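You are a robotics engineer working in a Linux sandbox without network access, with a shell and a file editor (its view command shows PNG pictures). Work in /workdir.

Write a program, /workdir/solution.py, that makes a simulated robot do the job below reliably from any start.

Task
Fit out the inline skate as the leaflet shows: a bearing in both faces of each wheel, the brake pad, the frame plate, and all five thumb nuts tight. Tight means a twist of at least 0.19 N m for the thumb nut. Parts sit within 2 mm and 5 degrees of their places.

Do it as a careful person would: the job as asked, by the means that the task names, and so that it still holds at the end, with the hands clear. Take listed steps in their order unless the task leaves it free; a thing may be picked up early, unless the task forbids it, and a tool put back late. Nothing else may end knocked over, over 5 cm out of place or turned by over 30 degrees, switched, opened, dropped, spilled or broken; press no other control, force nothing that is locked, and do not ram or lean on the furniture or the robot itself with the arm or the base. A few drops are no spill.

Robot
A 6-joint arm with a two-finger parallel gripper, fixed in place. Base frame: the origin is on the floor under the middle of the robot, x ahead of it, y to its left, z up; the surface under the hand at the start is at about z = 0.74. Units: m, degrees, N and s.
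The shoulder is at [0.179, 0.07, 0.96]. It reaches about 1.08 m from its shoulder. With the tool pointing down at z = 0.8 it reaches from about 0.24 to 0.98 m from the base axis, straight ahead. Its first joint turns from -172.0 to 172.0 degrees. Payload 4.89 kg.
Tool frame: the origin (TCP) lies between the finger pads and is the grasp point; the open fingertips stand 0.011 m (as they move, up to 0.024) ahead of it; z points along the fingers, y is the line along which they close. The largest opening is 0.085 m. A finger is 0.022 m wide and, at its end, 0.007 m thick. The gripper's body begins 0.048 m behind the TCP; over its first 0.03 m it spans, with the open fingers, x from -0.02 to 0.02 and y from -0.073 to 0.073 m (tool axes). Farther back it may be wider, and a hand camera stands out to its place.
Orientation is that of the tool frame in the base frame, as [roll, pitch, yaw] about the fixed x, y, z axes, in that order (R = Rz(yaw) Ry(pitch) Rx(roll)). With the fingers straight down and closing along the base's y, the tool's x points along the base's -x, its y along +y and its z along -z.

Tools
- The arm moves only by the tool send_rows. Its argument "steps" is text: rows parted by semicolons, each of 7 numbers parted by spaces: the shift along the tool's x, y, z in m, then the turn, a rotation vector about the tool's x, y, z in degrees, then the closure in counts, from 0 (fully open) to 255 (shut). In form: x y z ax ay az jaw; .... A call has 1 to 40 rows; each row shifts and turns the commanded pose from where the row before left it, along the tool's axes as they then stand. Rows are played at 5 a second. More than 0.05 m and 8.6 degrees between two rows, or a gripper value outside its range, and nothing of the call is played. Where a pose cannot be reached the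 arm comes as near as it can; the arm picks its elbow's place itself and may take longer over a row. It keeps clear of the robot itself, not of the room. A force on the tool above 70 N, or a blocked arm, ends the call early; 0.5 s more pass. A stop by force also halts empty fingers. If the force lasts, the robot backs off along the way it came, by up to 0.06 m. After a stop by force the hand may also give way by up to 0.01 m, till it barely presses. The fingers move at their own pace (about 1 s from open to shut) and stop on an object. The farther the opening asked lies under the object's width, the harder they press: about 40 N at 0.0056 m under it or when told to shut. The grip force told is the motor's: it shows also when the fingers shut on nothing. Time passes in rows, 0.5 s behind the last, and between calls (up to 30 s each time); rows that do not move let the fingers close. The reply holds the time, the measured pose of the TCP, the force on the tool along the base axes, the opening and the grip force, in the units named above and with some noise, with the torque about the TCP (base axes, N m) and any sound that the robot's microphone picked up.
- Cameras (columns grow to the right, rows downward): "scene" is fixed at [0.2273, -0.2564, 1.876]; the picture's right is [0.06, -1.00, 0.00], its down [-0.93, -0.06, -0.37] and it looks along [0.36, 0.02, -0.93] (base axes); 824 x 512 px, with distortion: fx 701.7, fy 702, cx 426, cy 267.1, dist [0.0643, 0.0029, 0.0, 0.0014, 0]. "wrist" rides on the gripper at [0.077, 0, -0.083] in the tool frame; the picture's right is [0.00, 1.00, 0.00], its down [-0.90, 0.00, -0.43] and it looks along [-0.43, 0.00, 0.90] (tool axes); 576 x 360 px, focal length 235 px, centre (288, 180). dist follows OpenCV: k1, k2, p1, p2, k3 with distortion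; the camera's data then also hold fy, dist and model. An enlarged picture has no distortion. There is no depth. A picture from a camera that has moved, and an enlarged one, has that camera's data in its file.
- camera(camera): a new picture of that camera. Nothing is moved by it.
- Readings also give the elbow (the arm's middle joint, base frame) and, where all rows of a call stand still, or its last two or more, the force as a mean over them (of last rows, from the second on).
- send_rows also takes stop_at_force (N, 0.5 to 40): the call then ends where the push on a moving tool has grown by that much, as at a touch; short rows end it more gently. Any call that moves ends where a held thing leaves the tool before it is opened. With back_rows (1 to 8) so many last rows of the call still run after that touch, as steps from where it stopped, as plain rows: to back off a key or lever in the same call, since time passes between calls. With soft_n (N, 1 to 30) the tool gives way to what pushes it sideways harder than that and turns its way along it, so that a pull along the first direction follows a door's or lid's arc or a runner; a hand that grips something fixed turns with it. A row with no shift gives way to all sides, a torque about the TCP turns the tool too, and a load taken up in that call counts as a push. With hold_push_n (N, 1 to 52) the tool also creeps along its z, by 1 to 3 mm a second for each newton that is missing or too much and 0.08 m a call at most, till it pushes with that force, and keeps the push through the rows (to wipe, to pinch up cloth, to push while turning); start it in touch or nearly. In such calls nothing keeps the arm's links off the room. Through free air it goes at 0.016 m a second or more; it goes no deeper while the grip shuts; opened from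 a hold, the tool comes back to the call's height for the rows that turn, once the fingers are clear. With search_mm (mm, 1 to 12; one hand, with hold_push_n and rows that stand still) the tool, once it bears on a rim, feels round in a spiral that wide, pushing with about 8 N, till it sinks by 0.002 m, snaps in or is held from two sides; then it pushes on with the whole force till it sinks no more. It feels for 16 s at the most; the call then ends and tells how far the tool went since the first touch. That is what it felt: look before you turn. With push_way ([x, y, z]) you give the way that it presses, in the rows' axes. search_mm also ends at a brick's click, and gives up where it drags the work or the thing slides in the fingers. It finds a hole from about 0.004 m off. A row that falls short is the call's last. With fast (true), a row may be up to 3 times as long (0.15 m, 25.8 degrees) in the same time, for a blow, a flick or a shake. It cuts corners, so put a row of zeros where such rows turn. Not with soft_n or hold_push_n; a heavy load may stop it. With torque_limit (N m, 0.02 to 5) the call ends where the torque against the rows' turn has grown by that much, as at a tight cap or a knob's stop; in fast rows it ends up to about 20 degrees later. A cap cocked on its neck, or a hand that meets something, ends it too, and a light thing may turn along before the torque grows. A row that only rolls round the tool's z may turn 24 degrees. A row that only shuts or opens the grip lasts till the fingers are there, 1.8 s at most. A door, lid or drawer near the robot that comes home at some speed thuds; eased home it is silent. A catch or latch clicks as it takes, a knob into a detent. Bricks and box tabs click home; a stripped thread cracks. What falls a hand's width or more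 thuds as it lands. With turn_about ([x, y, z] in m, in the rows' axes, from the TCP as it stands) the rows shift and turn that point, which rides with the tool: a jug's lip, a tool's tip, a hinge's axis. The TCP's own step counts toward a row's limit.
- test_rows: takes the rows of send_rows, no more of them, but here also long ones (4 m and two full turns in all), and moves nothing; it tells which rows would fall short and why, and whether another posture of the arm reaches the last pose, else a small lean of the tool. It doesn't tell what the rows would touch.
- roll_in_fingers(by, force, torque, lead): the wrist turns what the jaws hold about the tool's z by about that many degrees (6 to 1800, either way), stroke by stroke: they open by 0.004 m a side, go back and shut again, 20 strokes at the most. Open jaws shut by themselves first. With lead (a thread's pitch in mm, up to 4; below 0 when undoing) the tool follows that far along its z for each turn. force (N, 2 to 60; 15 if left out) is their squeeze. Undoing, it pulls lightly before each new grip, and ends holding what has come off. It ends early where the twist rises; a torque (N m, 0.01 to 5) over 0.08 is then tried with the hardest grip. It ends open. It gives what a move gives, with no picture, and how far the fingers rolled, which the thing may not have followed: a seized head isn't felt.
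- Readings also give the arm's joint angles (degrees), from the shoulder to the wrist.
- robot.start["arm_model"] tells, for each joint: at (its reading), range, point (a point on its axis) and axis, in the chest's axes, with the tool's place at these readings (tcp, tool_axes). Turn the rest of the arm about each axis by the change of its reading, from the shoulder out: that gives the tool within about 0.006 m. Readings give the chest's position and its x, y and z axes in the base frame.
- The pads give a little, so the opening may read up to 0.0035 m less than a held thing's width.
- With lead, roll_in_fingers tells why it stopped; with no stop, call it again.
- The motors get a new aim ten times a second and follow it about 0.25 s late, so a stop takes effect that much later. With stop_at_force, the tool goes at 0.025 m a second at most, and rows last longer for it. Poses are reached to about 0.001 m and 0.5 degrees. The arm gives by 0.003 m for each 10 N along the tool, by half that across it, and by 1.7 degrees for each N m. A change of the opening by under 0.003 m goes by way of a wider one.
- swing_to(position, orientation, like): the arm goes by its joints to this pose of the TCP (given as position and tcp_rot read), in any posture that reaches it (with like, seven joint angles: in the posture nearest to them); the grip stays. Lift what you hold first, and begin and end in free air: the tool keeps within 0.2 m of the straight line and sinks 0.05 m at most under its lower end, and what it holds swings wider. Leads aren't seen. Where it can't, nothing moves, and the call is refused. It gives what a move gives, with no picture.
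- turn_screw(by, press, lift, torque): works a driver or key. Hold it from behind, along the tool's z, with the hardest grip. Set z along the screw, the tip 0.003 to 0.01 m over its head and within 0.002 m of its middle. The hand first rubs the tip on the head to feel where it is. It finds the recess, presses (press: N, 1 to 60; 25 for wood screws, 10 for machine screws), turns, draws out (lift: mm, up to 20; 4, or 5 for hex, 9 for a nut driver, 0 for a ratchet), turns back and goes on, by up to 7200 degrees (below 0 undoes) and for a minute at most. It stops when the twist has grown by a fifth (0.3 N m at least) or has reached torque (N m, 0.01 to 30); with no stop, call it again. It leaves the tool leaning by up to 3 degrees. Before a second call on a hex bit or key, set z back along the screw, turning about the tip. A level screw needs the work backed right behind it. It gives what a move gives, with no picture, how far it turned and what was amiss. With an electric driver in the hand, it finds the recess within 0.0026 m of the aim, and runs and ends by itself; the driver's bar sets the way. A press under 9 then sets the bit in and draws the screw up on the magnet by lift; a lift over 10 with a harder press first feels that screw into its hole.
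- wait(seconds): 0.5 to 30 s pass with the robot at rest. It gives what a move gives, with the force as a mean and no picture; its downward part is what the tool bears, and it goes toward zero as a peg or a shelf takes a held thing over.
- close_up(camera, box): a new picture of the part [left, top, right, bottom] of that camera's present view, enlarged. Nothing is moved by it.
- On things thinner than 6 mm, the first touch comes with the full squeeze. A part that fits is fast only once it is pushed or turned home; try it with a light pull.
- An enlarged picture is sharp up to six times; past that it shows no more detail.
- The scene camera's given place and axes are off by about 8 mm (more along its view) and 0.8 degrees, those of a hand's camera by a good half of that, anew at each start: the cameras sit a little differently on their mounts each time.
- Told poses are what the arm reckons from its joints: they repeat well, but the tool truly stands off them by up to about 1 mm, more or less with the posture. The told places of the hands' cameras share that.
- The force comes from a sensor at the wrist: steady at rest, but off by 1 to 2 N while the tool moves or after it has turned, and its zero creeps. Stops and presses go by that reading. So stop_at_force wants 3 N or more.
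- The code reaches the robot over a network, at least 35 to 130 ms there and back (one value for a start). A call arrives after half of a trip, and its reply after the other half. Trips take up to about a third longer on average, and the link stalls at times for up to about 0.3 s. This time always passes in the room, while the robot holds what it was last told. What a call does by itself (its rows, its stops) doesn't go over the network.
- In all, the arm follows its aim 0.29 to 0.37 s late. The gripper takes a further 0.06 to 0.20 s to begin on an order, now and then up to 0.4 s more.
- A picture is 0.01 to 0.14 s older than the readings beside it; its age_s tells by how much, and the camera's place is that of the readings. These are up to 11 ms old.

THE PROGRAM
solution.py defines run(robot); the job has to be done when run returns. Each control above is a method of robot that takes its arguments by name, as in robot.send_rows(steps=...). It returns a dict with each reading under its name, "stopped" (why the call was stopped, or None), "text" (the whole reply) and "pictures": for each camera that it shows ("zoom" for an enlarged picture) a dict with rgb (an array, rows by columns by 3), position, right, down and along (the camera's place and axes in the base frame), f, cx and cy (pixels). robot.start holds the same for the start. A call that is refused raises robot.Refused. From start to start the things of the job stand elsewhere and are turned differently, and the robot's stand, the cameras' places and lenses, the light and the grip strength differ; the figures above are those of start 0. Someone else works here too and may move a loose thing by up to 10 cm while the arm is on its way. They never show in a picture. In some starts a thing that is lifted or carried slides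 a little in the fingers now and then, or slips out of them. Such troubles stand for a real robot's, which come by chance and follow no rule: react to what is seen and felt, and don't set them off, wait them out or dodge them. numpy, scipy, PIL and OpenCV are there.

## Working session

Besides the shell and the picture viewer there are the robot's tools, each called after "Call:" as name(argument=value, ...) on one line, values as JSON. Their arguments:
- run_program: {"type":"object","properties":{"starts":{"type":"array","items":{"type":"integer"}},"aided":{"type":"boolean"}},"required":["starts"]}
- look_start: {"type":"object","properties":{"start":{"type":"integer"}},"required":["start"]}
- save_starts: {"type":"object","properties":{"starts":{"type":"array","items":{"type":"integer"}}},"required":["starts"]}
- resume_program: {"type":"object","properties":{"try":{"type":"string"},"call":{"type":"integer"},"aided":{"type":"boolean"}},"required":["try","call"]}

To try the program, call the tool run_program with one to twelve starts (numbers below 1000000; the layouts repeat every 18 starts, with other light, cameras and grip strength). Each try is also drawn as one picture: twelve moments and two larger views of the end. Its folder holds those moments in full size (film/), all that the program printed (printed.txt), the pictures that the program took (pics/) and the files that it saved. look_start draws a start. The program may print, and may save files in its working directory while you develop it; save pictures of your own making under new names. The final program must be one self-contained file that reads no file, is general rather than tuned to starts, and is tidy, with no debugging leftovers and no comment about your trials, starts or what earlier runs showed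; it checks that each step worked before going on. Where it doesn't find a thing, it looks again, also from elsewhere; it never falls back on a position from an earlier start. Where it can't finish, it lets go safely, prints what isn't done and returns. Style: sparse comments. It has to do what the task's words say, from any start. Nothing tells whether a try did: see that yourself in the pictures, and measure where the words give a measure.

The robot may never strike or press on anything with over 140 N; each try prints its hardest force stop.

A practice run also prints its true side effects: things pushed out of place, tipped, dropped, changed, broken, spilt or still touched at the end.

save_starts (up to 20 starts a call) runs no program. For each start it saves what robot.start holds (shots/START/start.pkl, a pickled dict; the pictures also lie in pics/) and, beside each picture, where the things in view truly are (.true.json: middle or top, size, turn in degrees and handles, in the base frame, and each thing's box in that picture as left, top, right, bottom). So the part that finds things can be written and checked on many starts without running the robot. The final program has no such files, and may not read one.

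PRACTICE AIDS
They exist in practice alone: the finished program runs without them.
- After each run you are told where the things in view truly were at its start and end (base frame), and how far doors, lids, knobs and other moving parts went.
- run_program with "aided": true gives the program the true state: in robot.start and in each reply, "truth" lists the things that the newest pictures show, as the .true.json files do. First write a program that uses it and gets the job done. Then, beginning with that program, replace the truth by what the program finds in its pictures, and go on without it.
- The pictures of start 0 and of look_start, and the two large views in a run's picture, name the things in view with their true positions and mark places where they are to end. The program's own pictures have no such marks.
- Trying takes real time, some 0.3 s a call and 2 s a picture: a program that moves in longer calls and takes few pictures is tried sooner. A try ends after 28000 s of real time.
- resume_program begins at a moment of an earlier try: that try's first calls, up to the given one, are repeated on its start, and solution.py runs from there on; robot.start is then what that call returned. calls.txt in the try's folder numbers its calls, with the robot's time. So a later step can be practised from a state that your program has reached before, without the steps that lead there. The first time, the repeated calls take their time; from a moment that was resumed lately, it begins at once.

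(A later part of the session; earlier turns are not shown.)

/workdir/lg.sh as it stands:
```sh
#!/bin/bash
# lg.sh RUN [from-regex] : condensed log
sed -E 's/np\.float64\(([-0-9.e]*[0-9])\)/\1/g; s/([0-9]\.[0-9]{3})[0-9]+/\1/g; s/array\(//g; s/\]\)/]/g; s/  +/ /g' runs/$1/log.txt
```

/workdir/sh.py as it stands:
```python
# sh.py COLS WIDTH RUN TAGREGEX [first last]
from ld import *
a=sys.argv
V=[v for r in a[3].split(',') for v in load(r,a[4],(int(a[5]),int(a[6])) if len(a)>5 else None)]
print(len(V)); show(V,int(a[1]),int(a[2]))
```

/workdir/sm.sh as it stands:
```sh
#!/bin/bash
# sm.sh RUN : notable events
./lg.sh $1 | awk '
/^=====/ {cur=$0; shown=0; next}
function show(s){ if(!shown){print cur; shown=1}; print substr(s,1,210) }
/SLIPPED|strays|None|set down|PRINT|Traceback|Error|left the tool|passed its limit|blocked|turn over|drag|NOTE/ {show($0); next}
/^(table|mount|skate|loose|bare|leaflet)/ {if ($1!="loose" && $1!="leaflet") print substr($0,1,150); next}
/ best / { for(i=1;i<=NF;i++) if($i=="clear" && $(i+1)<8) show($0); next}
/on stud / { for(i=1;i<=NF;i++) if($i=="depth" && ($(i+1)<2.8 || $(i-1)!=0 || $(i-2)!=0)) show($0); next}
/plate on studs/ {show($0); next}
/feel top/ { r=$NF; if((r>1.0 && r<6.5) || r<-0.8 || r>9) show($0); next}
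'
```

Call:
run_program(starts=[53,20,21,22], aided=true)

```text
start 53: the program ran to its end; ended at 1415 s after 466 calls; force stops 0; side effects: none; picture: runs/020_start53/film.png
truly, at the start (base frame, m): ball bearing middle [0.785, -0.04, 0.76], turned -136.0 degrees; ball bearing middle [0.744, -0.079, 0.76], turned -136.0 degrees; ball bearing middle [0.824, -0.08, 0.76], turned -136.0 degrees; ball bearing middle [0.783, -0.119, 0.76], turned -136.0 degrees; ball bearing middle [0.863, -0.121, 0.76], turned -136.0 degrees; ball bearing middle [0.822, -0.16, 0.76], turned -136.0 degrees; ball bearing middle [0.902, -0.161, 0.76], turned -136.0 degrees; ball bearing middle [0.861, -0.2, 0.76], turned -136.0 degrees; skate wheel middle [0.617, -0.08, 0.751], turned 136.0 degrees; skate wheel middle [0.862, 0.143, 0.751], turned 41.0 degrees; skate wheel middle [0.959, -0.002, 0.751], turned 175.0 degrees; skate wheel middle [1.111, -0.181, 0.751], turned -178.0 degrees; brake pad middle [0.47, -0.673, 0.751], turned -133.0 degrees; outer frame plate middle [0.517, -0.552, 0.755], turned -55.0 degrees; thumb nut middle [0.382, -0.349, 0.747], turned 6.0 degrees; thumb nut middle [0.513, -0.431, 0.747], turned -34.0 degrees
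truly, at the end (base frame, m): skate wheel middle [0.681, -0.168, 0.798], turned 151.0 degrees; skate wheel middle [0.637, -0.212, 0.798], turned 40.0 degrees; skate wheel middle [0.593, -0.256, 0.798], turned 175.0 degrees; skate wheel middle [0.549, -0.299, 0.798], turned -172.0 degrees; brake pad middle [0.515, -0.345, 0.798], turned -134.0 degrees; outer frame plate middle [0.603, -0.261, 0.813], turned -135.0 degrees; thumb nut middle [0.382, -0.349, 0.747], turned 6.0 degrees; thumb nut middle [0.513, -0.431, 0.747], turned -34.0 degrees; thumb nut middle [0.345, -0.497, 0.747], turned -5.0 degrees; thumb nut middle [0.311, -0.443, 0.747], turned 0.0 degrees; thumb nut middle [0.681, -0.168, 0.823], turned 112.0 degrees; bearing board middle [0.823, -0.12, 0.751], turned -136.0 degrees; leaflet middle [0.897, -0.366, 0.873], turned -134.0 degrees; frame rest middle [0.517, -0.552, 0.746], turned -55.0 degrees
Stopped: thumb nut 1 does not run down tight.
Not done: thumb nut 1, thumb nut 2, thumb nut 3, thumb nut 4, thumb nut 5.

start 20: the program ran to its end; ended at 1815 s after 569 calls; force stops 0; side effects: none; picture: runs/020_start20/film.png
truly, at the start (base frame, m): ball bearing middle [0.566, 0.181, 0.76], turned -79.0 degrees; ball bearing middle [0.577, 0.126, 0.76], turned -79.0 degrees; ball bearing middle [0.621, 0.191, 0.76], turned -79.0 degrees; ball bearing middle [0.632, 0.136, 0.76], turned -79.0 degrees; ball bearing middle [0.676, 0.202, 0.76], turned -79.0 degrees; ball bearing middle [0.687, 0.147, 0.76], turned -79.0 degrees; ball bearing middle [0.731, 0.212, 0.76], turned -79.0 degrees; ball bearing middle [0.742, 0.157, 0.76], turned -79.0 degrees; skate wheel middle [0.499, 0.317, 0.751], turned 96.0 degrees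; skate wheel middle [0.614, 0.35, 0.751], turned -78.0 degrees; skate wheel middle [0.705, 0.332, 0.751], turned -43.0 degrees; skate wheel middle [0.876, 0.308, 0.751], turned 89.0 degrees; brake pad middle [0.738, -0.518, 0.751], turned 20.0 degrees; outer frame plate middle [0.636, -0.328, 0.755], turned -5.0 degrees; thumb nut middle [0.509, -0.184, 0.747], turned -37.0 degrees; thumb nut middle [0.592, -0.452, 0.747], turned -48.0 degrees
truly, at the end (base frame, m): skate wheel middle [0.6, 0.013, 0.798], turned 96.0 degrees; skate wheel middle [0.6, -0.049, 0.798], turned -77.0 degrees; skate wheel middle [0.6, -0.111, 0.798], turned -42.0 degrees; skate wheel middle [0.6, -0.173, 0.798], turned 178.0 degrees; brake pad middle [0.608, -0.23, 0.798], turned 19.0 degrees; outer frame plate middle [0.611, -0.108, 0.813], turned -90.0 degrees; thumb nut middle [0.6, 0.013, 0.823], turned -33.0 degrees; thumb nut middle [0.6, -0.111, 0.823], turned -44.0 degrees; thumb nut middle [0.608, -0.23, 0.822], turned 59.0 degrees; thumb nut middle [0.6, -0.173, 0.823], turned 167.0 degrees; thumb nut middle [0.6, -0.049, 0.823], turned 153.0 degrees; frame rest middle [0.636, -0.328, 0.746], turned -5.0 degrees; bearing board middle [0.654, 0.169, 0.751], turned -79.0 degrees; leaflet middle [0.899, 0.03, 0.873], turned -90.0 degrees
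The skate is fitted out.

start 21: the program ran to its end; ended at 1815 s after 600 calls; force stops 0; side effects: none; picture: runs/020_start21/film.png
truly, at the start (base frame, m): ball bearing middle [0.516, 0.133, 0.76], turned -90.0 degrees; ball bearing middle [0.516, 0.077, 0.76], turned -90.0 degrees; ball bearing middle [0.572, 0.133, 0.76], turned -90.0 degrees; ball bearing middle [0.572, 0.077, 0.76], turned -90.0 degrees; ball bearing middle [0.628, 0.133, 0.76], turned -90.0 degrees; ball bearing middle [0.628, 0.077, 0.76], turned -90.0 degrees; ball bearing middle [0.684, 0.133, 0.76], turned -90.0 degrees; ball bearing middle [0.684, 0.077, 0.76], turned -90.0 degrees; skate wheel middle [0.566, 0.307, 0.751], turned 16.0 degrees; skate wheel middle [0.431, 0.032, 0.751], turned 126.0 degrees; skate wheel middle [0.653, 0.217, 0.751], turned -14.0 degrees; skate wheel middle [0.816, 0.235, 0.751], turned -98.0 degrees; brake pad middle [0.455, -0.226, 0.751], turned -2.0 degrees; outer frame plate middle [0.6, -0.405, 0.755], turned 0.0 degrees; thumb nut middle [0.669, -0.608, 0.747], turned 49.0 degrees; thumb nut middle [0.484, -0.326, 0.747], turned 109.0 degrees
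truly, at the end (base frame, m): skate wheel middle [0.55, -0.099, 0.798], turned 16.0 degrees; skate wheel middle [0.55, -0.037, 0.798], turned 161.0 degrees; skate wheel middle [0.549, -0.161, 0.798], turned -14.0 degrees; skate wheel middle [0.55, -0.224, 0.798], turned -119.0 degrees; brake pad middle [0.558, -0.28, 0.798], turned -16.0 degrees; outer frame plate middle [0.561, -0.158, 0.813], turned -90.0 degrees; thumb nut middle [0.558, -0.28, 0.822], turned -22.0 degrees; thumb nut middle [0.55, -0.037, 0.823], turned 108.0 degrees; thumb nut middle [0.55, -0.223, 0.823], turned -37.0 degrees; thumb nut middle [0.55, -0.161, 0.823], turned 163.0 degrees; thumb nut middle [0.55, -0.099, 0.823], turned -136.0 degrees; frame rest middle [0.6, -0.405, 0.746], turned 0.0 degrees; bearing board middle [0.6, 0.105, 0.751], turned -90.0 degrees; leaflet middle [0.843, -0.038, 0.873], turned -89.0 degrees
The skate is fitted out.

start 22: the program ran to its end; ended at 1775 s after 614 calls; force stops 0; side effects: none; picture: runs/020_start22/film.png
truly, at the start (base frame, m): ball bearing middle [0.618, 0.166, 0.76], turned -92.0 degrees; ball bearing middle [0.617, 0.11, 0.76], turned -92.0 degrees; ball bearing middle [0.674, 0.164, 0.76], turned -92.0 degrees; ball bearing middle [0.673, 0.108, 0.76], turned -92.0 degrees; ball bearing middle [0.73, 0.163, 0.76], turned -92.0 degrees; ball bearing middle [0.729, 0.107, 0.76], turned -92.0 degrees; ball bearing middle [0.786, 0.161, 0.76], turned -92.0 degrees; ball bearing middle [0.785, 0.105, 0.76], turned -92.0 degrees; skate wheel middle [0.587, 0.258, 0.751], turned 174.0 degrees; skate wheel middle [0.868, 0.371, 0.751], turned 119.0 degrees; skate wheel middle [0.71, 0.263, 0.751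], turned -133.0 degrees; skate wheel middle [0.744, 0.393, 0.751], turned -153.0 degrees; brake pad middle [0.604, -0.191, 0.751], turned -49.0 degrees; outer frame plate middle [0.741, -0.344, 0.755], turned -3.0 degrees; thumb nut middle [0.803, -0.513, 0.747], turned 132.0 degrees; thumb nut middle [0.652, -0.43, 0.747], turned -3.0 degrees
truly, at the end (base frame, m): skate wheel middle [0.7, 0.013, 0.798], turned -160.0 degrees; skate wheel middle [0.7, -0.173, 0.798], turned 118.0 degrees; skate wheel middle [0.7, -0.049, 0.798], turned -132.0 degrees; skate wheel middle [0.7, -0.111, 0.798], turned -154.0 degrees; brake pad middle [0.708, -0.23, 0.798], turned -50.0 degrees; outer frame plate middle [0.71, -0.108, 0.813], turned -90.0 degrees; thumb nut middle [0.7, -0.111, 0.823], turned 134.0 degrees; thumb nut middle [0.7, -0.049, 0.823], turned -3.0 degrees; thumb nut middle [0.7, -0.173, 0.823], turned -75.0 degrees; thumb nut middle [0.7, 0.013, 0.823], turned -96.0 degrees; thumb nut middle [0.962, -0.254, 0.747], turned -3.0 degrees; bearing board middle [0.702, 0.136, 0.751], turned -92.0 degrees; frame rest middle [0.741, -0.344, 0.746], turned -3.0 degrees; leaflet middle [0.991, 0.009, 0.873], turned -90.0 degrees
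Stopped: the thumb nut could not be gripped.
Not done: thumb nut 5.
```

```bash
cd /workdir; for r in 020_start53 020_start20 020_start21 020_start22; do echo "#### $r"; head -1 runs/$r/log.txt; ./sm.sh $r; done
```

```text
#### 020_start53
layout 10 0.057
bare 2484
table 0.294
mount 46 8 [-0.62 0.94 3.24] [ 0.28 -0.09 -0.48] 0.161 0.116
mount 46 8 [-0.65 0.91 3.11] [ 0.27 -0.09 -0.45] 0.147 0.12
skate [ 594.66 -253.57 740.29] -135.073 0.127
bare 2472
===== wheel 4 199 369.8
 best [-225.07 0. ] worth -inf clear -31.8 stretch 0.961 roll 152
 best [12 45 3] worth -9.7 clear 1.4 stretch 0.806 roll 11
drag wheel [-416.64 311.82 11. ] [ -54.24 -118.14 0. ] 4.044
 set down [914.66 76.43 740.29] lean 24 [ 0.97 -0.99 0. ]
===== plate 370 695.0
 plate on studs 0 0 [-0.05 -0.38 83.02] ([0.602, -0.259, 0.831], -135.0, 25, [0.817, 0.844]
===== thumb nut 1 402 761.6
PRINT Stopped: thumb nut 1 does not run down tight.
PRINT Not done: thumb nut 1, thumb nut 2, thumb nut 3, thumb nut 4, thumb nut 5.
#### 020_start20
layout 11 0.075
bare 2559
table 0.596
mount 45 8 [ 2.2 1.48 -0.06] [-0.03 -0.12 -0.64] 0.206 -0.031
mount 45 8 [ 2.19 1.24 -0.05] [-0.08 -0.12 -0.6 ] 0.202 0.021
skate [ 600.3 -107.3 740.6] -89.976 0.264
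bare 2509
===== wheel 4 198 360.1
 best [-49.98 0. ] worth 5.4 clear 7.2 stretch 0.764 roll -62
===== brake pad 325 596.0
 on stud brake pad 0 0 depth 1.8 [-0.06 -0.15 85.7 ]
 on stud brake pad 0 0 depth 1.7 [ 0.09 0.25 85.8 ]
 on stud brake pad 0 1 depth 30.7 [-0.34 -0.83 56.81]
===== plate 362 658.5
 plate on studs 0 0 [ 0.26 0.42 83.93] ([0.609, -0.108, 0.831], -90.0, 25, [0.817, 0.845]
===== thumb nut 5 532 1590.9
PRINT The skate is fitted out.
#### 020_start21
layout 9 0.113
bare 2741
table 0.577
mount 42 8 [ 3.14 -2.51 3.13] [-0.14 0.29 -0. ] 0.173 0.034
mount 42 8 [ 3.07 -2.49 3.2 ] [-0.13 0.3 -0.02] 0.17 0.026
skate [ 549.78 -158.11 740.58] -90.002 0.187
bare 2739
===== wheel 4 198 350.6
 best [60. 0.] worth 4.1 clear 4.5 stretch 0.680 roll 52
===== brake pad 332 583.1
 on stud brake pad 0 0 depth 2.1 [-0. -0.24 85.39]
===== plate 354 619.1
 plate on studs 0 0 [ 0.13 0.11 83.09] ([0.559, -0.158, 0.831], -90.0, 25, [0.817, 0.844]
===== thumb nut 5 524 1546.9
PRINT The skate is fitted out.
#### 020_start22
layout 12 0.035
bare 1951
table -0.113
mount 45 8 [-4.15 0.44 2.05] [-0.27 0.55 -0.04] 0.173 -0.047
mount 45 8 [-4.09 0.55 2.25] [-0.24 0.53 -0.08] 0.154 0.003
skate [ 700.24 -109.08 739.89] -90.008 0.189
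bare 1930
===== plate 351 626.6
 plate on studs 0 0 [ 0.34 -0.03 82.57] ([0.71, -0.108, 0.83], -90.0, 25, [0.816, 0.843]
===== thumb nut 4 484 1346.2
 set down [ 810.24 -439.08 739.89] lean 6 [ 1.29 -0.58 -2.1 ]
===== thumb nut 5 532 1593.7
 best [-180.01 0. ] worth -inf clear -22.3 stretch 0.830 roll -156
drag thumb nut [145.72 261.7 8.5 ] [105.48 -75.99 0. ] 10.0
 measure thumb nut None
strays thumb nut [[147.38, 257.91, 14. ]]
 best [-180.01 0. ] worth -inf clear -22.3 stretch 0.829 roll -156
drag thumb nut [145.55 261.49 8.5 ] [105.49 -75.98 0. ] 10.0
 measure thumb nut None
strays thumb nut [[147.15, 257.39, 14. ]]
 best [-180.01 0. ] worth -inf clear -22.3 stretch 0.829 roll -156
drag thumb nut [145.62 261.12 8.5 ] [105.47 -76. 0. ] 9.364
 measure thumb nut None
strays thumb nut [[147.42, 256.68, 14. ]]
 best [-180.01 0. ] worth -inf clear -22.3 stretch 0.829 roll -156
drag thumb nut [145.8 260.62 8.5 ] [105.45 -76.03 0. ] 9.257
 measure thumb nut None
strays thumb nut [[147.33, 256.93, 14. ]]
 best [-180.01 0. ] worth -inf clear -22.3 stretch 0.829 roll -156
drag thumb nut [145.74 260.99 8.5 ] [105.46 -76.01 0. ] 9.395
 measure thumb nut None
strays thumb nut [[147.41, 257.06, 14. ]]
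 best [-180.01 0. ] worth -inf clear -22.3 stretch 0.829 roll -156
drag thumb nut [145.79 261.08 8.5 ] [105.46 -76.01 0. ] 9.484
 measure thumb nut None
strays thumb nut [[146.83, 257.18, 14. ]]
 best [-180.01 0. ] worth -inf clear -22.3 stretch 0.829 roll -156
drag thumb nut [145.61 261.15 8.5 ] [105.48 -75.99 0. ] 9.369
PRINT Stopped: the thumb nut could not be gripped.
PRINT Not done: thumb nut 5.
```

```bash
cd /workdir && ./lg.sh 020_start53 | grep -A200 '===== thumb nut 1' | cut -c1-330; echo; ./lg.sh 020_start53 | grep -A24 '===== wheel 4' | cut -c1-260
```

```text
===== thumb nut 1 402 761.6
 best [ 0 22 0] worth 20.6 clear 144.1 stretch 0.333 roll 18
 403 764.1 w747 travel/locate/pick/fit 8 [ 326.2 -362.4 906.7] yaw -54 lag 0.6 F [0.9, -1.3, -0.5] op 0.04 0.0 
 measure thumb nut ([ 324.59, -361.54, 754.29], 0.987, 0.18, -2.690)
 best [-45.07 0. ] worth 12.0 clear 16.2 stretch 0.333 roll 25
 406 766.6 w750 travel/pick/fit 6 [ 325.1 -361.7 805.6] yaw -45 lag 1.0 F [0.3, -0.2, -0.2] op 0.04 0.0 
 measure thumb nut ([ 324.64, -361.62, 754.29], 0.985, 0.172, -1.900)
 at hover thumb nut [ 324.59 -361.54 740.29] [ 0.05 -0.09 0. ]
 408 768.2 w752 grasp/pick/fit 4 [ 325.2 -360.9 795.5] yaw -45 lag 1.3 F [0.4, -0.1, -0.7] op 0.04 0.0 
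 409 770.6 w753 grasp/pick/fit 8 {'stop_at_force': 6} [ 325.2 -361.5 766.4] yaw -45 lag 0.3 F [-0.3, 0.3, 0.4] op 0.04 0.0 
 410 772.3 w755 grip/grasp/pick/fit 3 [ 325.2 -361.5 766.3] yaw -45 lag 0.3 F [-0.4, 0.1, 0.2] op 0.025 11.1 
 held [ 0.12 0. 25.62] tilt 0
 411 774.4 w757 grasp/pick/fit 7 [ 325.1 -361.7 791.3] yaw -45 lag 0.5 F [0.1, 0.0, -1.0] op 0.025 11.5 
 412 780.4 w762 travel/slide_on/fit 26 [ 681. -168.8 866.2] yaw -46 lag 1.8 F [-0.9, 0.2, -0.3] op 0.025 11.7 
 in hand thumb nut ([0.06, 0.36, 0. ], [-0.63, 0.37, 0.85], 0.022, 0.232)
 414 782.0 w765 settle_at/slide_on/fit 4 [ 681.4 -167.5 857.3] yaw -45 lag 1.0 F [-0.6, 0.1, -0.1] op 0.025 12.0 
 415 783.6 w766 settle_at/slide_on/fit 4 [ 681.5 -167.5 856.3] yaw -45 lag 1.2 F [-0.5, -0.2, -0.3] op 0.025 11.6 
 416 785.1 w768 settle_at/slide_on/fit 4 [ 680.2 -168.4 857.3] yaw -45 lag 1.4 F [-0.4, 0.2, -0.1] op 0.025 11.2 
 417 786.6 w769 settle_at/slide_on/fit 4 [ 681.5 -167.7 856.1] yaw -45 lag 1.2 F [-0.6, 0.2, -0.5] op 0.025 11.2 
 418 788.6 w771 slide_on/fit 7 {'stop_at_force': 5} [ 681.4 -168.3 850.2] yaw -45 lag 3.8 F [0.3, 0.6, 0.4] op 0.025 11.5 ['stopped in row 7: force; ']
 on stud thumb nut 1 0 0 depth 3.6 [ 0.17 0.43 83.89]
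 419 790.1 w772 grip/let_go/slide_on/fit 3 [ 681.4 -168.2 850.2] yaw -45 lag 0.1 F [0.3, 0.6, 0.5] op 0.033 0.0 
 420 791.7 w773 back_off/let_go/slide_on/fit 4 [ 681.4 -168.2 850.2] yaw -45 lag 0.1 F [0.3, 0.5, 0.4] op 0.033 0.1 
 421 793.4 w774 back_off/fit 5 [ 681.5 -168. 875.2] yaw -45 lag 0.2 F [-0.2, 0.1, -0.1] op 0.033 0.0 
 422 794.9 w775 feel_top/screw_down/fit 4 [ 680.7 -167.8 878. ] yaw -45 lag 0.8 F [0.4, -0.1, 0.1] op 0.0 18.2 
 423 796.9 w777 feel_top/screw_down/fit 6 {'stop_at_force': 5} [ 681. -167.1 861.6] yaw -45 lag 4.0 F [0.2, 0.2, 0.5] op 0.0 13.5 ['stopped in row 6: force; ']
 feel top [-121.5 0. 0. ] rise 7.7
 424 798.7 w778 feel_top/screw_down/fit 5 [ 681.2 -167.9 877.6] yaw -45 lag 1.0 F [0.2, 0.3, -0.2] op 0.0 18.4 
 425 800.6 w779 grip/screw_down/fit 3 [ 681.2 -167.9 877.6] yaw -45 lag 0.0 F [0.2, -0.1, -0.1] op 0.037 0.0 
 426 802.3 w780 settle_at/screw_down/fit 5 [ 681.2 -167.8 867.4] yaw -45 lag 0.8 F [-0.2, -0.1, 0.2] op 0.037 0.1 
 427 803.9 w781 settle_at/screw_down/fit 4 [ 681.3 -167.3 866.3] yaw -45 lag 1.1 F [0.0, -0.1, 0.6] op 0.037 0.1 
 428 805.4 w782 settle_at/screw_down/fit 4 [ 681.3 -167.1 867.3] yaw -45 lag 0.8 F [0.1, 0.2, 0.2] op 0.037 0.1 
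 429 807.0 w782 settle_at/screw_down/fit 4 [ 681.4 -168.3 867.2] yaw -45 lag 1.3 F [0.0, -0.2, 0.4] op 0.037 0.1 
 430 808.7 w784 screw_down/fit 5 {'stop_at_force': 6} [ 681.5 -167.4 851. ] yaw -45 lag 0.8 F [-0.1, 0.0, 0.7] op 0.037 0.2 
 431 874.2 w840 roll/screw_down/fit 0 roll [ 681.1 -167.6 847.2] yaw -175 lag 0.0 F [-1.2, -4.5, 0.0] op 0.038 0.0 ['fingers rolled: 1030.0', 'strokes: 7']
 432 938.0 w906 roll/screw_down/fit 0 roll [ 680. -167.6 844. ] yaw -174 lag 0.0 F [-0.8, -4.4, 0.3] op 0.038 0.1 ['fingers rolled: 900.0', 'strokes: 6']
 433 1010.9 w975 roll/screw_down/fit 0 roll [ 681.2 -167.5 841.9] yaw -173 lag 0.0 F [-0.8, -4.7, -0.4] op 0.038 0.1 ['fingers rolled: 900.0', 'strokes: 6']
 434 1088.2 w1052 roll/screw_down/fit 0 roll [ 680.3 -167.1 839.5] yaw -54 lag 0.0 F [-0.2, -0.1, 0.2] op 0.037 0.1 ['fingers rolled: 597.0', 'strokes: 8']
 435 1089.9 w1055 back_off/screw_down/fit 5 [ 680.5 -167.2 869.6] yaw -54 lag 0.4 F [-0.1, -0.4, -0.1] op 0.037 0.1 
 436 1091.7 w1056 feel_top/screw_down/fit 5 [ 681.3 -167.3 877.2] yaw -45 lag 1.1 F [0.3, 0.5, -0.5] op 0.0 18.3 
 437 1093.4 w1058 feel_top/screw_down/fit 5 {'stop_at_force': 5} [ 681.7 -167.5 858.1] yaw -45 lag 0.8 F [0.1, -0.1, 0.4] op 0.0 18.5 
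 438 1095.3 w1059 feel_top/screw_down/fit 7 {'stop_at_force': 5} [ 681.3 -167.2 854.1] yaw -45 lag 5.4 F [0.3, -0.1, 0.4] op 0.0 15.4 ['stopped in row 7: force; ']
 feel top [-121.5 0. 0. ] rise 0.2
 439 1097.1 w1061 feel_top/screw_down/fit 5 [ 681.2 -167.3 877.5] yaw -45 lag 0.6 F [-0.3, -0.2, -0.7] op 0.0 18.0 
 440 1099.0 w1062 grip/screw_down/fit 3 [ 681.2 -167.3 877.4] yaw -45 lag 0.5 F [-0.4, 0.1, -0.3] op 0.037 0.0 
 441 1100.8 w1064 settle_at/screw_down/fit 5 [ 681.1 -167.9 860. ] yaw -45 lag 0.9 F [-0.3, 0.1, 0.6] op 0.037 0.1 
 442 1102.3 w1065 settle_at/screw_down/fit 4 [ 681.2 -167.9 860. ] yaw -45 lag 1.0 F [-0.4, 0.1, 0.1] op 0.037 0.1 
 443 1103.8 w1065 settle_at/screw_down/fit 4 [ 681.3 -166.5 858.9] yaw -45 lag 1.5 F [-0.1, -0.4, 0.2] op 0.037 0.0 
 444 1105.4 w1066 settle_at/screw_down/fit 4 [ 681.1 -167.8 859.9] yaw -45 lag 0.7 F [-0.1, 0.3, 0.1] op 0.037 0.1 
 445 1107.1 w1068 screw_down/fit 5 {'stop_at_force': 6} [ 681.4 -167.8 843.4] yaw -45 lag 0.8 F [-0.1, 0.0, -0.1] op 0.037 0.1 
 446 1169.8 w1130 roll/screw_down/fit 0 roll [ 681.1 -167.1 841.8] yaw -174 lag 0.0 F [-1.0, -5.5, 0.1] op 0.038 0.0 ['fingers rolled: 850.0', 'strokes: 6']
 447 1241.9 w1209 roll/screw_down/fit 0 roll [ 680.8 -167.8 839.5] yaw -54 lag 0.0 F [-0.4, -0.9, 0.3] op 0.037 0.0 ['fingers rolled: 418.0', 'strokes: 8']
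 448 1243.6 w1211 back_off/screw_down/fit 5 [ 680.9 -167.7 869.3] yaw -54 lag 0.4 F [0.0, -1.3, -0.8] op 0.037 0.1 
 449 1245.3 w1213 feel_top/screw_down/fit 5 [ 680.8 -167.7 878. ] yaw -45 lag 0.7 F [-0.4, -0.4, -0.4] op 0.0 17.7 
 450 1247.3 w1215 feel_top/screw_down/fit 6 {'stop_at_force': 5} [ 681.7 -168. 858. ] yaw -45 lag 1.0 F [0.2, 0.3, 0.4] op 0.0 17.7 
 451 1248.9 w1216 feel_top/screw_down/fit 7 {'stop_at_force': 5} [ 681.7 -167.8 853.9] yaw -45 lag 5.3 F [0.3, -0.3, 0.8] op 0.0 18.1 ['stopped in row 5: force; ']
 feel top [-121.5 0. 0. ] rise 0.0
 452 1250.6 w1218 feel_top/screw_down/fit 5 [ 680.7 -167.2 878.1] yaw -45 lag 0.9 F [0.0, -0.2, -0.6] op 0.0 17.3 
 453 1252.8 w1219 grip/screw_down/fit 3 [ 680.7 -167.2 878.1] yaw -45 lag 0.0 F [0.1, -0.5, -0.2] op 0.037 0.0 
 454 1254.5 w1221 settle_at/screw_down/fit 5 [ 681.7 -167.3 859.4] yaw -45 lag 0.8 F [-0.3, 0.2, 0.3] op 0.037 0.0 
 455 1256.0 w1222 settle_at/screw_down/fit 4 [ 681.8 -167.3 859.4] yaw -45 lag 0.9 F [-0.2, -0.3, -0.1] op 0.037 0.1 
 456 1257.6 w1223 settle_at/screw_down/fit 4 [ 680.6 -167.9 859.6] yaw -45 lag 1.3 F [0.0, -0.2, 0.1] op 0.037 0.1 
 457 1259.1 w1224 settle_at/screw_down/fit 4 [ 681. -167.3 859.6] yaw -45 lag 0.6 F [-0.1, 0.0, 0.3] op 0.037 0.0 
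 458 1260.8 w1226 screw_down/fit 5 {'stop_at_force': 6} [ 680.8 -168.2 843. ] yaw -45 lag 1.2 F [0.1, 0.1, -0.1] op 0.037 0.0 
 459 1323.6 w1284 roll/screw_down/fit 0 roll [ 681.3 -167.7 841.8] yaw -173 lag 0.0 F [-1.0, -5.4, 0.1] op 0.038 0.1 ['fingers rolled: 850.0', 'strokes: 6']
 460 1403.3 w1373 roll/screw_down/fit 0 roll [ 680.7 -167.6 839.4] yaw -55 lag 0.0 F [-0.1, -0.6, -0.1] op 0.037 0.1 ['fingers rolled: 662.0', 'strokes: 7']
 461 1405.1 w1376 back_off/screw_down/fit 5 [ 680.5 -167.5 869.4] yaw -55 lag 0.5 F [-0.5, -0.8, -1.1] op 0.037 0.1 
 462 1406.8 w1377 feel_top/screw_down/fit 5 [ 681.5 -167.5 877.8] yaw -45 lag 0.7 F [-0.3, -0.3, -0.8] op 0.0 17.6 
 463 1408.5 w1379 feel_top/screw_down/fit 5 {'stop_at_force': 5} [ 681.9 -167.3 857.4] yaw -45 lag 1.3 F [0.0, -0.4, 1.2] op 0.0 18.3 
 464 1410.5 w1381 feel_top/screw_down/fit 7 {'stop_at_force': 5} [ 681.9 -167.8 854.1] yaw -45 lag 5.7 F [0.0, 0.6, -0.4] op 0.0 14.0 ['stopped in row 7: force; ']
 feel top [-121.5 0. 0. ] rise 0.2
 465 1412.2 w1382 feel_top/screw_down/fit 5 [ 681. -167.2 877.5] yaw -45 lag 0.8 F [0.2, 0.5, -2.0] op 0.0 17.9 
PRINT Stopped: thumb nut 1 does not run down tight.
 466 1414.5 w1384 travel/withdraw 8 [ 539.6 -197.4 1021.3] yaw -45 lag 1.8 F [0.9, 0.7, -1.4] op 0.0 17.7 
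PRINT Not done: thumb nut 1, thumb nut 2, thumb nut 3, thumb nut 4, thumb nut 5.

===== wheel 4 199 369.8
 best [-20 42 0] worth 16.0 clear 47.1 stretch 0.777 roll -14
 200 373.4 w371 travel/locate/pick/fit 14 [1022.7 -136. 950.3] yaw -30 lag 2.9 F [1.7, -0.7, 0.5] op 0.074 0.2 
 201 374.9 w372 travel/locate/pick/fit 4 [1021.9 -134.5 949.7] yaw -30 lag 1.0 F [1.2, -1.0, 0.3] op 0.074 0.1 
 measure wheel ([1099.95, -174.79, 774.29], 0.95, 0.028, 1.131)
 best [-225.07 0. ] worth -inf clear -31.8 stretch 0.961 roll 152
 best [12 45 3] worth -9.7 clear 1.4 stretch 0.806 roll 11
drag wheel [-416.64 311.82 11. ] [ -54.24 -118.14 0. ] 4.044
 204 377.6 w376 grip/draw_nearer/pick/fit 3 [1021.9 -134.3 949.7] yaw -30 lag 0.3 F [1.3, -0.6, 0.6] op 0.072 0.1 
 route 25 short 5.8 gap 7.6 
 205 384.9 w381 travel/draw_nearer/pick/fit 29 [1099.2 -123.5 799.5] yaw -1 lag 1.0 F [1.3, 1.2, -0.2] op 0.072 0.1 
 206 386.8 w382 draw_nearer/pick/fit 6 {'stop_at_force': 6} [1104.1 -137.7 785.4] yaw -2 lag 1.0 F [0.0, 0.0, 0.3] op 0.072 0.1 
 207 389.9 w386 draw_nearer/pick/fit 13 {'stop_at_force': 4} [1104.7 -138.9 773.9] yaw -2 lag 7.1 F [-0.1, -0.4, 0.2] op 0.072 0.5 ['stopped in row 13: force; ']
 208 397.9 w392 wipe/draw_nearer/pick/fit 36 {'hold_push_n': 3, 'push_way': [0.705, -0.037, 0.707]} [1059.1 -16.6 771.2] yaw -2 lag 2.9 F [0.4, -2.4, 2.3] op 0.072 1.6 
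 209 399.8 w393 draw_nearer/pick/fit 6 [1054.2 -2.3 790.8] yaw -2 lag 0.7 F [0.1, -0.5, -0.2] op 0.072 0.0 
 best [ 0 34 0] worth 18.2 clear 96.0 stretch 0.784 roll 8
 210 402.1 w394 travel/locate/pick/fit 7 [1018.4 -55.1 934.9] yaw -4 lag 1.2 F [-0.6, 0.7, -0.4] op 0.074 0.0 
 measure wheel ([1060.43, -55.2 , 762.29], 1.005, 0.031, 1.093)
 best [-5.07 24. ] worth 2.4 clear 35.3 stretch 0.798 roll 6
 213 405.0 w399 travel/pick/fit 6 [1036.9 -52.9 807.2] yaw -5 lag 0.9 F [-0.4, 0.1, -0.4] op 0.074 0.0 
 measure wheel ([1060.32, -55.19, 762.29], 1.003, 0.035, 0.339)
 at hover wheel [1060.43 -55.2 740.29] [-0.1 0.02 0. ]
 215 406.6 w400 grasp/pick/fit 4 [1040. -53.5 797. ] yaw -5 lag 1.3 F [-0.6, 0.9, -0.4] op 0.074 0.0 
 216 409.3 w402 grasp/pick/fit 10 {'stop_at_force': 6} [1056.2 -54.6 763.1] yaw -5 lag 1.0 F [-0.1, -0.4, 0.0] op 0.074 0.0 
 217 411.1 w404 grip/grasp/pick/fit 3 [1056.2 -54.6 763.4] yaw -5 lag 1.0 F [0.3, -0.3, 0.1] op 0.057 23.9 
```

```bash
cd /workdir && grep -E "^ *43[1-5]" runs/020_start53/calls.txt | cut -c1-400; for r in 020_start20 020_start21 020_start22 019_start18 019_start19 019_start25 018_start14; do echo "## $r"; ./lg.sh $r | grep -E "roll/" | cut -c1-330 | sed -E 's/w[0-9]+ roll.*0 roll//' | head -9;  ./lg.sh $r | grep -E "feel_top/screw" | grep -o "op 0.0 [0-9.]*" | head -3 | tr '\n' ' '; echo; done
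```

```text
431 874.2 s roll_in_fingers
432 938.0 s roll_in_fingers
433 1010.9 s roll_in_fingers
434 1088.2 s roll_in_fingers
435 1089.9 s send_rows
## 020_start20
 423 833.9  [599.8 13.2 848.4] yaw -160 lag 0.0 F [2.0, 5.4, 0.5] op 0.037 0.1 ['fingers rolled: 1060.0', 'strokes: 7']
 424 898.3  [599.9 13.3 846.6] yaw -160 lag 0.0 F [1.4, 5.8, 0.5] op 0.037 0.0 ['fingers rolled: 900.0', 'strokes: 6']
 425 934.0  [600. 13.2 846.2] yaw -17 lag 0.0 F [0.1, 0.8, 0.0] op 0.037 0.1 ['fingers rolled: 193.0', 'strokes: 4', 'stopped: the twist at the wrist rose to the torque asked for']
 456 1051.2  [599.6 -48.6 849.9] yaw -170 lag 0.0 F [2.1, 5.8, 0.6] op 0.037 0.0 ['fingers rolled: 1070.0', 'strokes: 7']
 457 1114.9  [599.8 -48.9 847.5] yaw -170 lag 0.0 F [1.9, 5.9, 0.8] op 0.037 0.2 ['fingers rolled: 900.0', 'strokes: 6']
 458 1149.8  [600.2 -48.7 847.4] yaw -10 lag 0.0 F [0.3, 0.6, 0.2] op 0.037 0.1 ['fingers rolled: 182.0', 'strokes: 4', 'stopped: the twist at the wrist rose to the torque asked for']
 492 1271.2  [ 600.1 -110.8 848.1] yaw -180 lag 0.0 F [2.2, 5.5, 1.0] op 0.037 0.1 ['fingers rolled: 1080.0', 'strokes: 7']
 493 1334.2  [ 600.3 -111.3 846.1] yaw -180 lag 0.0 F [1.9, 5.4, 1.3] op 0.036 0.1 ['fingers rolled: 900.0', 'strokes: 6']
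 494 1368.3  [ 600.4 -111.1 846.3] yaw -11 lag 0.0 F [0.6, 0.2, 0.5] op 0.037 0.0 ['fingers rolled: 182.0', 'strokes: 4', 'stopped: the twist at the wrist rose to the torque asked for']
op 0.0 34.2 op 0.0 33.7 op 0.0 33.9 
## 020_start21
 414 788.3  [550.1 -36.7 850.4] yaw -170 lag 0.0 F [-3.6, 0.1, -2.1] op 0.037 0.1 ['fingers rolled: 1070.0', 'strokes: 7']
 415 849.8  [550.4 -36.8 847.9] yaw -170 lag 0.0 F [-3.6, 0.2, -1.7] op 0.037 0.0 ['fingers rolled: 900.0', 'strokes: 6']
 416 892.3  [550.3 -36.7 847.6] yaw -12 lag 0.0 F [0.1, -0.6, -0.9] op 0.037 0.0 ['fingers rolled: 181.0', 'strokes: 5', 'stopped: the twist at the wrist rose to the torque asked for']
 448 1010.1  [549.6 -98.7 848.6] yaw 180 lag 0.0 F [-3.2, 0.1, -1.8] op 0.037 0.0 ['fingers rolled: 1080.0', 'strokes: 7']
 449 1073.2  [549.7 -98.7 846.6] yaw 180 lag 0.0 F [-3.5, 0.6, -1.5] op 0.037 0.0 ['fingers rolled: 900.0', 'strokes: 6']
 450 1106.9  [549.6 -98.3 846.8] yaw -36 lag 0.0 F [-0.9, 0.8, -1.1] op 0.037 0.1 ['fingers rolled: 182.0', 'strokes: 4', 'stopped: the twist at the wrist rose to the torque asked for']
 484 1226.3  [ 550.2 -160.7 847.6] yaw 179 lag 0.0 F [-4.0, 0.7, -1.8] op 0.037 0.1 ['fingers rolled: 1080.0', 'strokes: 7']
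 485 1287.4  [ 550.5 -160.4 845.8] yaw 179 lag 0.0 F [-3.7, 1.1, -0.8] op 0.037 0.0 ['fingers rolled: 900.0', 'strokes: 6']
 486 1323.0  [ 550.2 -160.5 845.5] yaw -8 lag 0.0 F [0.0, 0.0, -0.2] op 0.037 0.0 ['fingers rolled: 222.0', 'strokes: 4', 'stopped: the twist at the wrist rose to the torque asked for']
op 0.0 21.4 op 0.0 15.7 op 0.0 20.6 
## 020_start22
 412 801.5  [700. 13. 847.4] yaw -159 lag 0.0 F [-2.5, 4.4, -2.9] op 0.037 0.0 ['fingers rolled: 1060.0', 'strokes: 7']
 413 864.4  [700.1 13.4 845.8] yaw -159 lag 0.0 F [-2.6, 4.4, -3.4] op 0.037 0.1 ['fingers rolled: 900.0', 'strokes: 6']
 414 901.1  [699.8 13.5 845. ] yaw -55 lag 0.0 F [-1.3, 1.6, -0.9] op 0.037 0.0 ['fingers rolled: 227.0', 'strokes: 4', 'stopped: the twist at the wrist rose to the torque asked for']
 446 1022.2  [699.8 -49.2 847.3] yaw -170 lag 0.0 F [-1.4, 4.8, -3.0] op 0.038 0.1 ['fingers rolled: 1070.0', 'strokes: 7']
 447 1085.8  [700.1 -48.7 844.2] yaw -170 lag 0.0 F [-1.4, 4.4, -3.2] op 0.038 0.0 ['fingers rolled: 900.0', 'strokes: 6']
 448 1120.6  [700.2 -49. 843.6] yaw -22 lag 0.0 F [0.3, 0.9, -1.5] op 0.037 0.1 ['fingers rolled: 181.0', 'strokes: 4', 'stopped: the twist at the wrist rose to the torque asked for']
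 477 1237.8  [ 700.1 -110.9 848.1] yaw -170 lag 0.0 F [-1.0, 3.6, -2.1] op 0.037 0.1 ['fingers rolled: 1070.0', 'strokes: 7']
 478 1300.6  [ 699.6 -110.8 845.4] yaw -169 lag 0.0 F [-1.7, 4.6, -2.4] op 0.037 0.0 ['fingers rolled: 900.0', 'strokes: 6']
 479 1336.6  [ 699.8 -110.6 845.1] yaw -36 lag 0.0 F [0.0, 1.1, -1.0] op 0.037 0.1 ['fingers rolled: 207.0', 'strokes: 4', 'stopped: the twist at the wrist rose to the torque asked for']
op 0.0 21.5 op 0.0 21.4 op 0.0 21.6 
## 019_start18
 424 829.8  [ 600.2 -187.1 848.6] yaw 180 lag 0.0 F [1.9, -0.5, -0.1] op 0.037 0.1 ['fingers rolled: 1080.0', 'strokes: 7']
 425 892.6  [ 600.2 -186.7 846.1] yaw 180 lag 0.0 F [1.7, 0.0, -0.4] op 0.037 0.0 ['fingers rolled: 900.0', 'strokes: 6']
 426 918.3  [ 600.1 -186.6 846. ] yaw -118 lag 0.0 F [1.4, -0.2, -0.3] op 0.036 0.2 ['fingers rolled: 128.0', 'strokes: 3', 'stopped: the twist at the wrist rose to the torque asked for']
 457 1038.1  [ 599.6 -248.7 847. ] yaw 170 lag 0.0 F [1.6, 0.2, -0.5] op 0.037 0.1 ['fingers rolled: 1090.0', 'strokes: 7']
 458 1102.5  [ 600.5 -249.2 843.6] yaw 170 lag 0.0 F [2.0, 0.1, -0.6] op 0.037 0.0 ['fingers rolled: 900.0', 'strokes: 6']
 459 1128.2  [ 600.6 -249. 843.6] yaw -127 lag 0.0 F [1.4, 0.4, -1.0] op 0.037 0.1 ['fingers rolled: 128.0', 'strokes: 3', 'stopped: the twist at the wrist rose to the torque asked for']
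 493 1254.2  [ 600.1 -311. 847.3] yaw 171 lag 0.0 F [1.4, -0.4, -0.2] op 0.036 0.1 ['fingers rolled: 1090.0', 'strokes: 7']
 494 1318.9  [ 600.3 -310.9 844.3] yaw 171 lag 0.0 F [1.5, -0.6, -0.6] op 0.037 0.0 ['fingers rolled: 900.0', 'strokes: 6']
 495 1344.3  [ 599.8 -311.3 843.5] yaw -125 lag 0.0 F [1.6, -0.5, -0.3] op 0.037 0.1 ['fingers rolled: 128.0', 'strokes: 3', 'stopped: the twist at the wrist rose to the torque asked for']
op 0.0 33.5 op 0.0 34.1 op 0.0 34.2 
## 019_start19
 448 910.0  [600. -86.5 847.5] yaw -170 lag 0.0 F [-1.2, 1.0, -0.3] op 0.038 0.0 ['fingers rolled: 1070.0', 'strokes: 7']
 449 973.9  [600.4 -86.3 845.1] yaw -170 lag 0.0 F [-1.5, 1.0, -0.5] op 0.038 0.1 ['fingers rolled: 900.0', 'strokes: 6']
 450 1008.8  [600.1 -86.5 845. ] yaw -18 lag 0.0 F [-0.2, 0.3, -0.1] op 0.038 0.0 ['fingers rolled: 181.0', 'strokes: 4', 'stopped: the twist at the wrist rose to the torque asked for']
 484 1133.7  [ 599.9 -148.7 848. ] yaw -179 lag 0.0 F [-1.3, 1.3, -0.2] op 0.038 0.0 ['fingers rolled: 1080.0', 'strokes: 7']
 485 1196.9  [ 600.2 -149. 845.6] yaw -179 lag 0.0 F [-1.0, 1.6, -0.6] op 0.038 0.1 ['fingers rolled: 900.0', 'strokes: 6']
 486 1231.5  [ 600. -148.8 844.9] yaw -11 lag 0.0 F [0.3, -0.1, 0.0] op 0.036 0.0 ['fingers rolled: 181.0', 'strokes: 4', 'stopped: the twist at the wrist rose to the torque asked for']
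 559 1408.6  [ 600.4 -210.4 848.4] yaw 170 lag 0.0 F [-1.8, 1.2, -0.4] op 0.038 0.0 ['fingers rolled: 1090.0', 'strokes: 7']
 560 1472.6  [ 599.9 -210.6 845. ] yaw 170 lag 0.0 F [-1.4, 1.3, -0.6] op 0.038 0.1 ['fingers rolled: 900.0', 'strokes: 6']
 561 1507.2  [ 600.5 -210.6 845. ] yaw -23 lag 0.0 F [-0.4, 0.3, -0.5] op 0.038 0.0 ['fingers rolled: 181.0', 'strokes: 4', 'stopped: the twist at the wrist rose to the torque asked for']
op 0.0 21.3 op 0.0 20.0 op 0.0 21.8 
## 019_start25
 430 847.2  [ 598.8 -136.3 849.4] yaw -180 lag 0.0 F [3.0, -2.8, -5.7] op 0.038 0.0 ['fingers rolled: 1080.0', 'strokes: 7']
 431 911.5  [ 599. -136.4 846.8] yaw -180 lag 0.0 F [3.0, -2.6, -5.9] op 0.038 0.0 ['fingers rolled: 900.0', 'strokes: 6']
 432 937.5  [ 599.2 -136.8 846.5] yaw -119 lag 0.0 F [2.1, -1.5, -4.8] op 0.037 0.0 ['fingers rolled: 126.0', 'strokes: 3', 'stopped: the twist at the wrist rose to the torque asked for']
 467 1067.4  [ 599.3 -198.5 848.5] yaw -179 lag 0.0 F [2.9, -3.0, -6.2] op 0.037 0.1 ['fingers rolled: 1080.0', 'strokes: 7']
 468 1131.7  [ 599.6 -198.3 846. ] yaw 171 lag 0.0 F [2.8, -2.2, -6.0] op 0.037 0.0 ['fingers rolled: 910.0', 'strokes: 6']
 469 1157.5  [ 599.7 -198.3 845.6] yaw -118 lag 0.0 F [2.0, -1.1, -4.8] op 0.036 0.1 ['fingers rolled: 126.0', 'strokes: 3', 'stopped: the twist at the wrist rose to the torque asked for']
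 511 1294.3  [ 599.6 -260.5 848.1] yaw 171 lag 0.0 F [2.4, -3.5, -5.7] op 0.037 0.0 ['fingers rolled: 1090.0', 'strokes: 7']
 512 1358.9  [ 600.5 -260.5 846.2] yaw 171 lag 0.0 F [2.1, -3.7, -5.7] op 0.037 0.0 ['fingers rolled: 900.0', 'strokes: 6']
 513 1384.9  [ 599.5 -260.7 845.9] yaw -126 lag 0.0 F [2.4, -3.2, -4.6] op 0.036 0.0 ['fingers rolled: 126.0', 'strokes: 3', 'stopped: the twist at the wrist rose to the torque asked for']
op 0.0 27.7 op 0.0 27.2 op 0.0 27.8 
## 018_start14
 437 801.7 roll/screw_down/fit 0 roll [649.8 -36.9 848.3] yaw -170 lag 0.0 F [-0.3, 3.3, -2.7] op 0.038 0.0 ['fingers rolled: 1070.0', 'strokes: 7']
 438 864.4 roll/screw_down/fit 0 roll [649.6 -37.4 846. ] yaw -170 lag 0.0 F [-0.7, 2.8, -2.8] op 0.037 0.1 ['fingers rolled: 900.0', 'strokes: 6']
 439 898.7 roll/screw_down/fit 0 roll [650.1 -37.2 845.2] yaw 3 lag 0.0 F [-0.1, 0.1, 0.1] op 0.036 0.1 ['fingers rolled: 181.0', 'strokes: 4', 'stopped: the twist at the wrist rose to the torque asked for']
 474 1021.6 roll/screw_down/fit 0 roll [649.6 -99.1 847.5] yaw -169 lag 0.0 F [-0.6, 2.6, -3.0] op 0.037 0.1 ['fingers rolled: 1070.0', 'strokes: 7']
 475 1084.1 roll/screw_down/fit 0 roll [650.3 -98.9 845.7] yaw -169 lag 0.0 F [-0.3, 2.1, -2.4] op 0.037 0.1 ['fingers rolled: 900.0', 'strokes: 6']
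 476 1117.7 roll/screw_down/fit 0 roll [650. -98.8 845.5] yaw -4 lag 0.0 F [-0.2, 0.1, 0.5] op 0.036 0.0 ['fingers rolled: 182.0', 'strokes: 4', 'stopped: the twist at the wrist rose to the torque asked for']
 524 1259.9 roll/screw_down/fit 0 roll [ 650. -160.8 846.8] yaw 180 lag 0.0 F [-0.4, 2.4, -2.3] op 0.038 0.1 ['fingers rolled: 1080.0', 'strokes: 7']
 525 1321.6 roll/screw_down/fit 0 roll [ 649.5 -160.6 842.9] yaw 180 lag 0.0 F [-0.5, 2.1, -2.5] op 0.038 0.1 ['fingers rolled: 900.0', 'strokes: 6']
 526 1365.5 roll/screw_down/fit 0 roll [ 650.4 -161.3 842.4] yaw -46 lag 0.0 F [-0.3, 1.1, -0.2] op 0.037 0.1 ['fingers rolled: 201.0', 'strokes: 5', 'stopped: the twist at the wrist rose to the torque asked for']
op 0.0 25.1 op 0.0 25.0 op 0.0 25.3 
```

```bash
cd /workdir && ./lg.sh 020_start22 | grep -E "^(loose|leaflet)" | cut -c1-200; ./lg.sh 020_start22 | grep -A34 '===== thumb nut 5' | cut -c1-260; python3 sh.py 2 900 020_start22 'locate|measure' 532 548
```

```text
leaflet (-0.331, 0.096) 412 [0.74 0.93]
leaflet (-0.331, 0.096) 414 [0.74 0.93]
loose bearing [[-218.08 -274.22 -215.61 -272.35 -213.83 -270.04 -211.73 -267.93]
loose wheel [[-362.39 -366.37 -492.55 -470.46]
loose brake pad [[ 81.46]
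loose thumb nut [[ 3.57 322.31 405.93 242.57 148.97]
leaflet (-0.331, 0.096) 414 [0.73 0.93]
loose bearing [[-217.36 -273.57 -215.51 -271.32 -213.69 -269.43 -212.07 -267.82]
loose wheel [[-361.08 -365.7 -492.69 -470.65]
loose brake pad [[ 81.7 ]
loose thumb nut [[ 2.69 322.15 406.13 241.17 148. ]
===== thumb nut 5 532 1593.7
 best [40 26 0] worth 18.6 clear 35.7 stretch 0.790 roll 51
 533 1596.4 w1601 travel/locate/pick/fit 9 [ 944.2 -262.9 912.3] yaw 24 lag 1.8 F [0.6, -0.7, 0.1] op 0.04 0.0 
 measure thumb nut ([ 961.91, -254.83, 753.89], 0.993, 0.208, -1.417)
 best [-180.01 0. ] worth -inf clear -22.3 stretch 0.830 roll -156
 best [24 21 -3] worth 9.3 clear 10.4 stretch 0.771 roll 38
drag thumb nut [145.72 261.7 8.5 ] [105.48 -75.99 0. ] 10.0
 536 1600.7 w1608 grip/draw_nearer/pick/fit 3 [ 944.2 -262.9 912.4] yaw 24 lag 0.1 F [0.4, -0.7, 0.3] op 0.05 0.1 
 537 1602.6 w1609 travel/draw_nearer/pick/fit 6 [ 961.2 -297.5 796.7] yaw 12 lag 1.2 F [-0.4, 0.2, -1.1] op 0.05 0.1 
 538 1604.5 w1611 draw_nearer/pick/fit 6 {'stop_at_force': 6} [ 968.9 -284.9 783. ] yaw 11 lag 0.9 F [0.0, -0.3, 0.2] op 0.05 0.0 
 539 1606.6 w1613 draw_nearer/pick/fit 13 {'stop_at_force': 4} [ 968.8 -285. 777.2] yaw 11 lag 13.6 F [0.6, 0.5, 0.9] op 0.05 0.3 ['stopped in row 8: force; ']
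 540 1614.5 w1620 wipe/draw_nearer/pick/fit 36 {'hold_push_n': 3, 'push_way': [0.36, 0.016, 0.932]} [ 892.4 -389.8 763.2] yaw 11 lag 14.2 F [1.2, 2.2, 2.5] op 0.051 1.1 
 541 1616.5 w1621 draw_nearer/pick/fit 6 [ 883.9 -401.9 782.6] yaw 11 lag 0.9 F [0.2, 0.2, -0.2] op 0.05 0.1 
 best [ 0 22 0] worth 20.6 clear 94.7 stretch 0.770 roll 8
 542 1619.2 w1624 travel/locate/pick/fit 9 [ 886.8 -359.7 906.3] yaw -24 lag 0.9 F [-0.1, 1.2, -0.7] op 0.041 0.1 
 measure thumb nut None
strays thumb nut [[147.38, 257.91, 14. ]]
 best [40 26 0] worth 18.6 clear 33.9 stretch 0.791 roll 51
 545 1622.4 w1628 travel/locate/pick/fit 10 [ 946.2 -260.9 913.6] yaw 24 lag 1.0 F [0.2, -0.8, 1.0] op 0.041 0.0 
 measure thumb nut ([ 961.71, -254.66, 753.89], 0.993, 0.196, -1.471)
 best [-180.01 0. ] worth -inf clear -22.3 stretch 0.829 roll -156
 best [24 21 -3] worth 9.1 clear 10.2 stretch 0.771 roll 38
drag thumb nut [145.55 261.49 8.5 ] [105.49 -75.98 0. ] 10.0
 548 1626.4 w1635 grip/draw_nearer/pick/fit 3 [ 946.2 -260.9 913.5] yaw 24 lag 0.1 F [0.2, -0.5, 0.7] op 0.05 0.0 
 549 1628.3 w1636 travel/draw_nearer/pick/fit 6 [ 960.4 -297.2 795.9] yaw 11 lag 0.8 F [-0.2, 0.3, 0.6] op 0.05 0.0 
 550 1630.3 w1638 draw_nearer/pick/fit 6 {'stop_at_force': 6} [ 970. -284.4 783.4] yaw 12 lag 1.3 F [-0.3, 0.0, -0.1] op 0.05 0.0 
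 551 1632.4 w1640 draw_nearer/pick/fit 13 {'stop_at_force': 4} [ 969.9 -284.1 777. ] yaw 12 lag 13.4 F [0.1, 0.1, 0.7] op 0.05 0.3 ['stopped in row 8: force; ']
 552 1640.3 w1648 wipe/draw_nearer/pick/fit 36 {'hold_push_n': 3, 'push_way': [0.356, 0.013, 0.934]} [ 894.1 -390.5 763.1] yaw 12 lag 14.2 F [2.6, 2.0, 2.4] op 0.051 1.2 
 553 1642.3 w1650 draw_nearer/pick/fit 6 [ 885.1 -402.6 782.4] yaw 12 lag 0.7 F [0.0, 0.4, -1.0] op 0.05 0.1 
 best [ 0 22 0] worth 20.6 clear 94.5 stretch 0.770 roll 8
 554 1645.0 w1652 travel/locate/pick/fit 9 [ 886.3 -359.6 906.1] yaw -24 lag 0.8 F [0.2, 2.0, -1.1] op 0.041 0.0 
 measure thumb nut None
strays thumb nut [[147.15, 257.39, 14. ]]
 best [40 26 0] worth 18.6 clear 34.3 stretch 0.791 roll 51
 557 1648.3 w1657 travel/locate/pick/fit 10 [ 946.4 -261. 912.8] yaw 24 lag 0.7 F [0.6, -0.6, 0.2] op 0.041 0.1 
6
```

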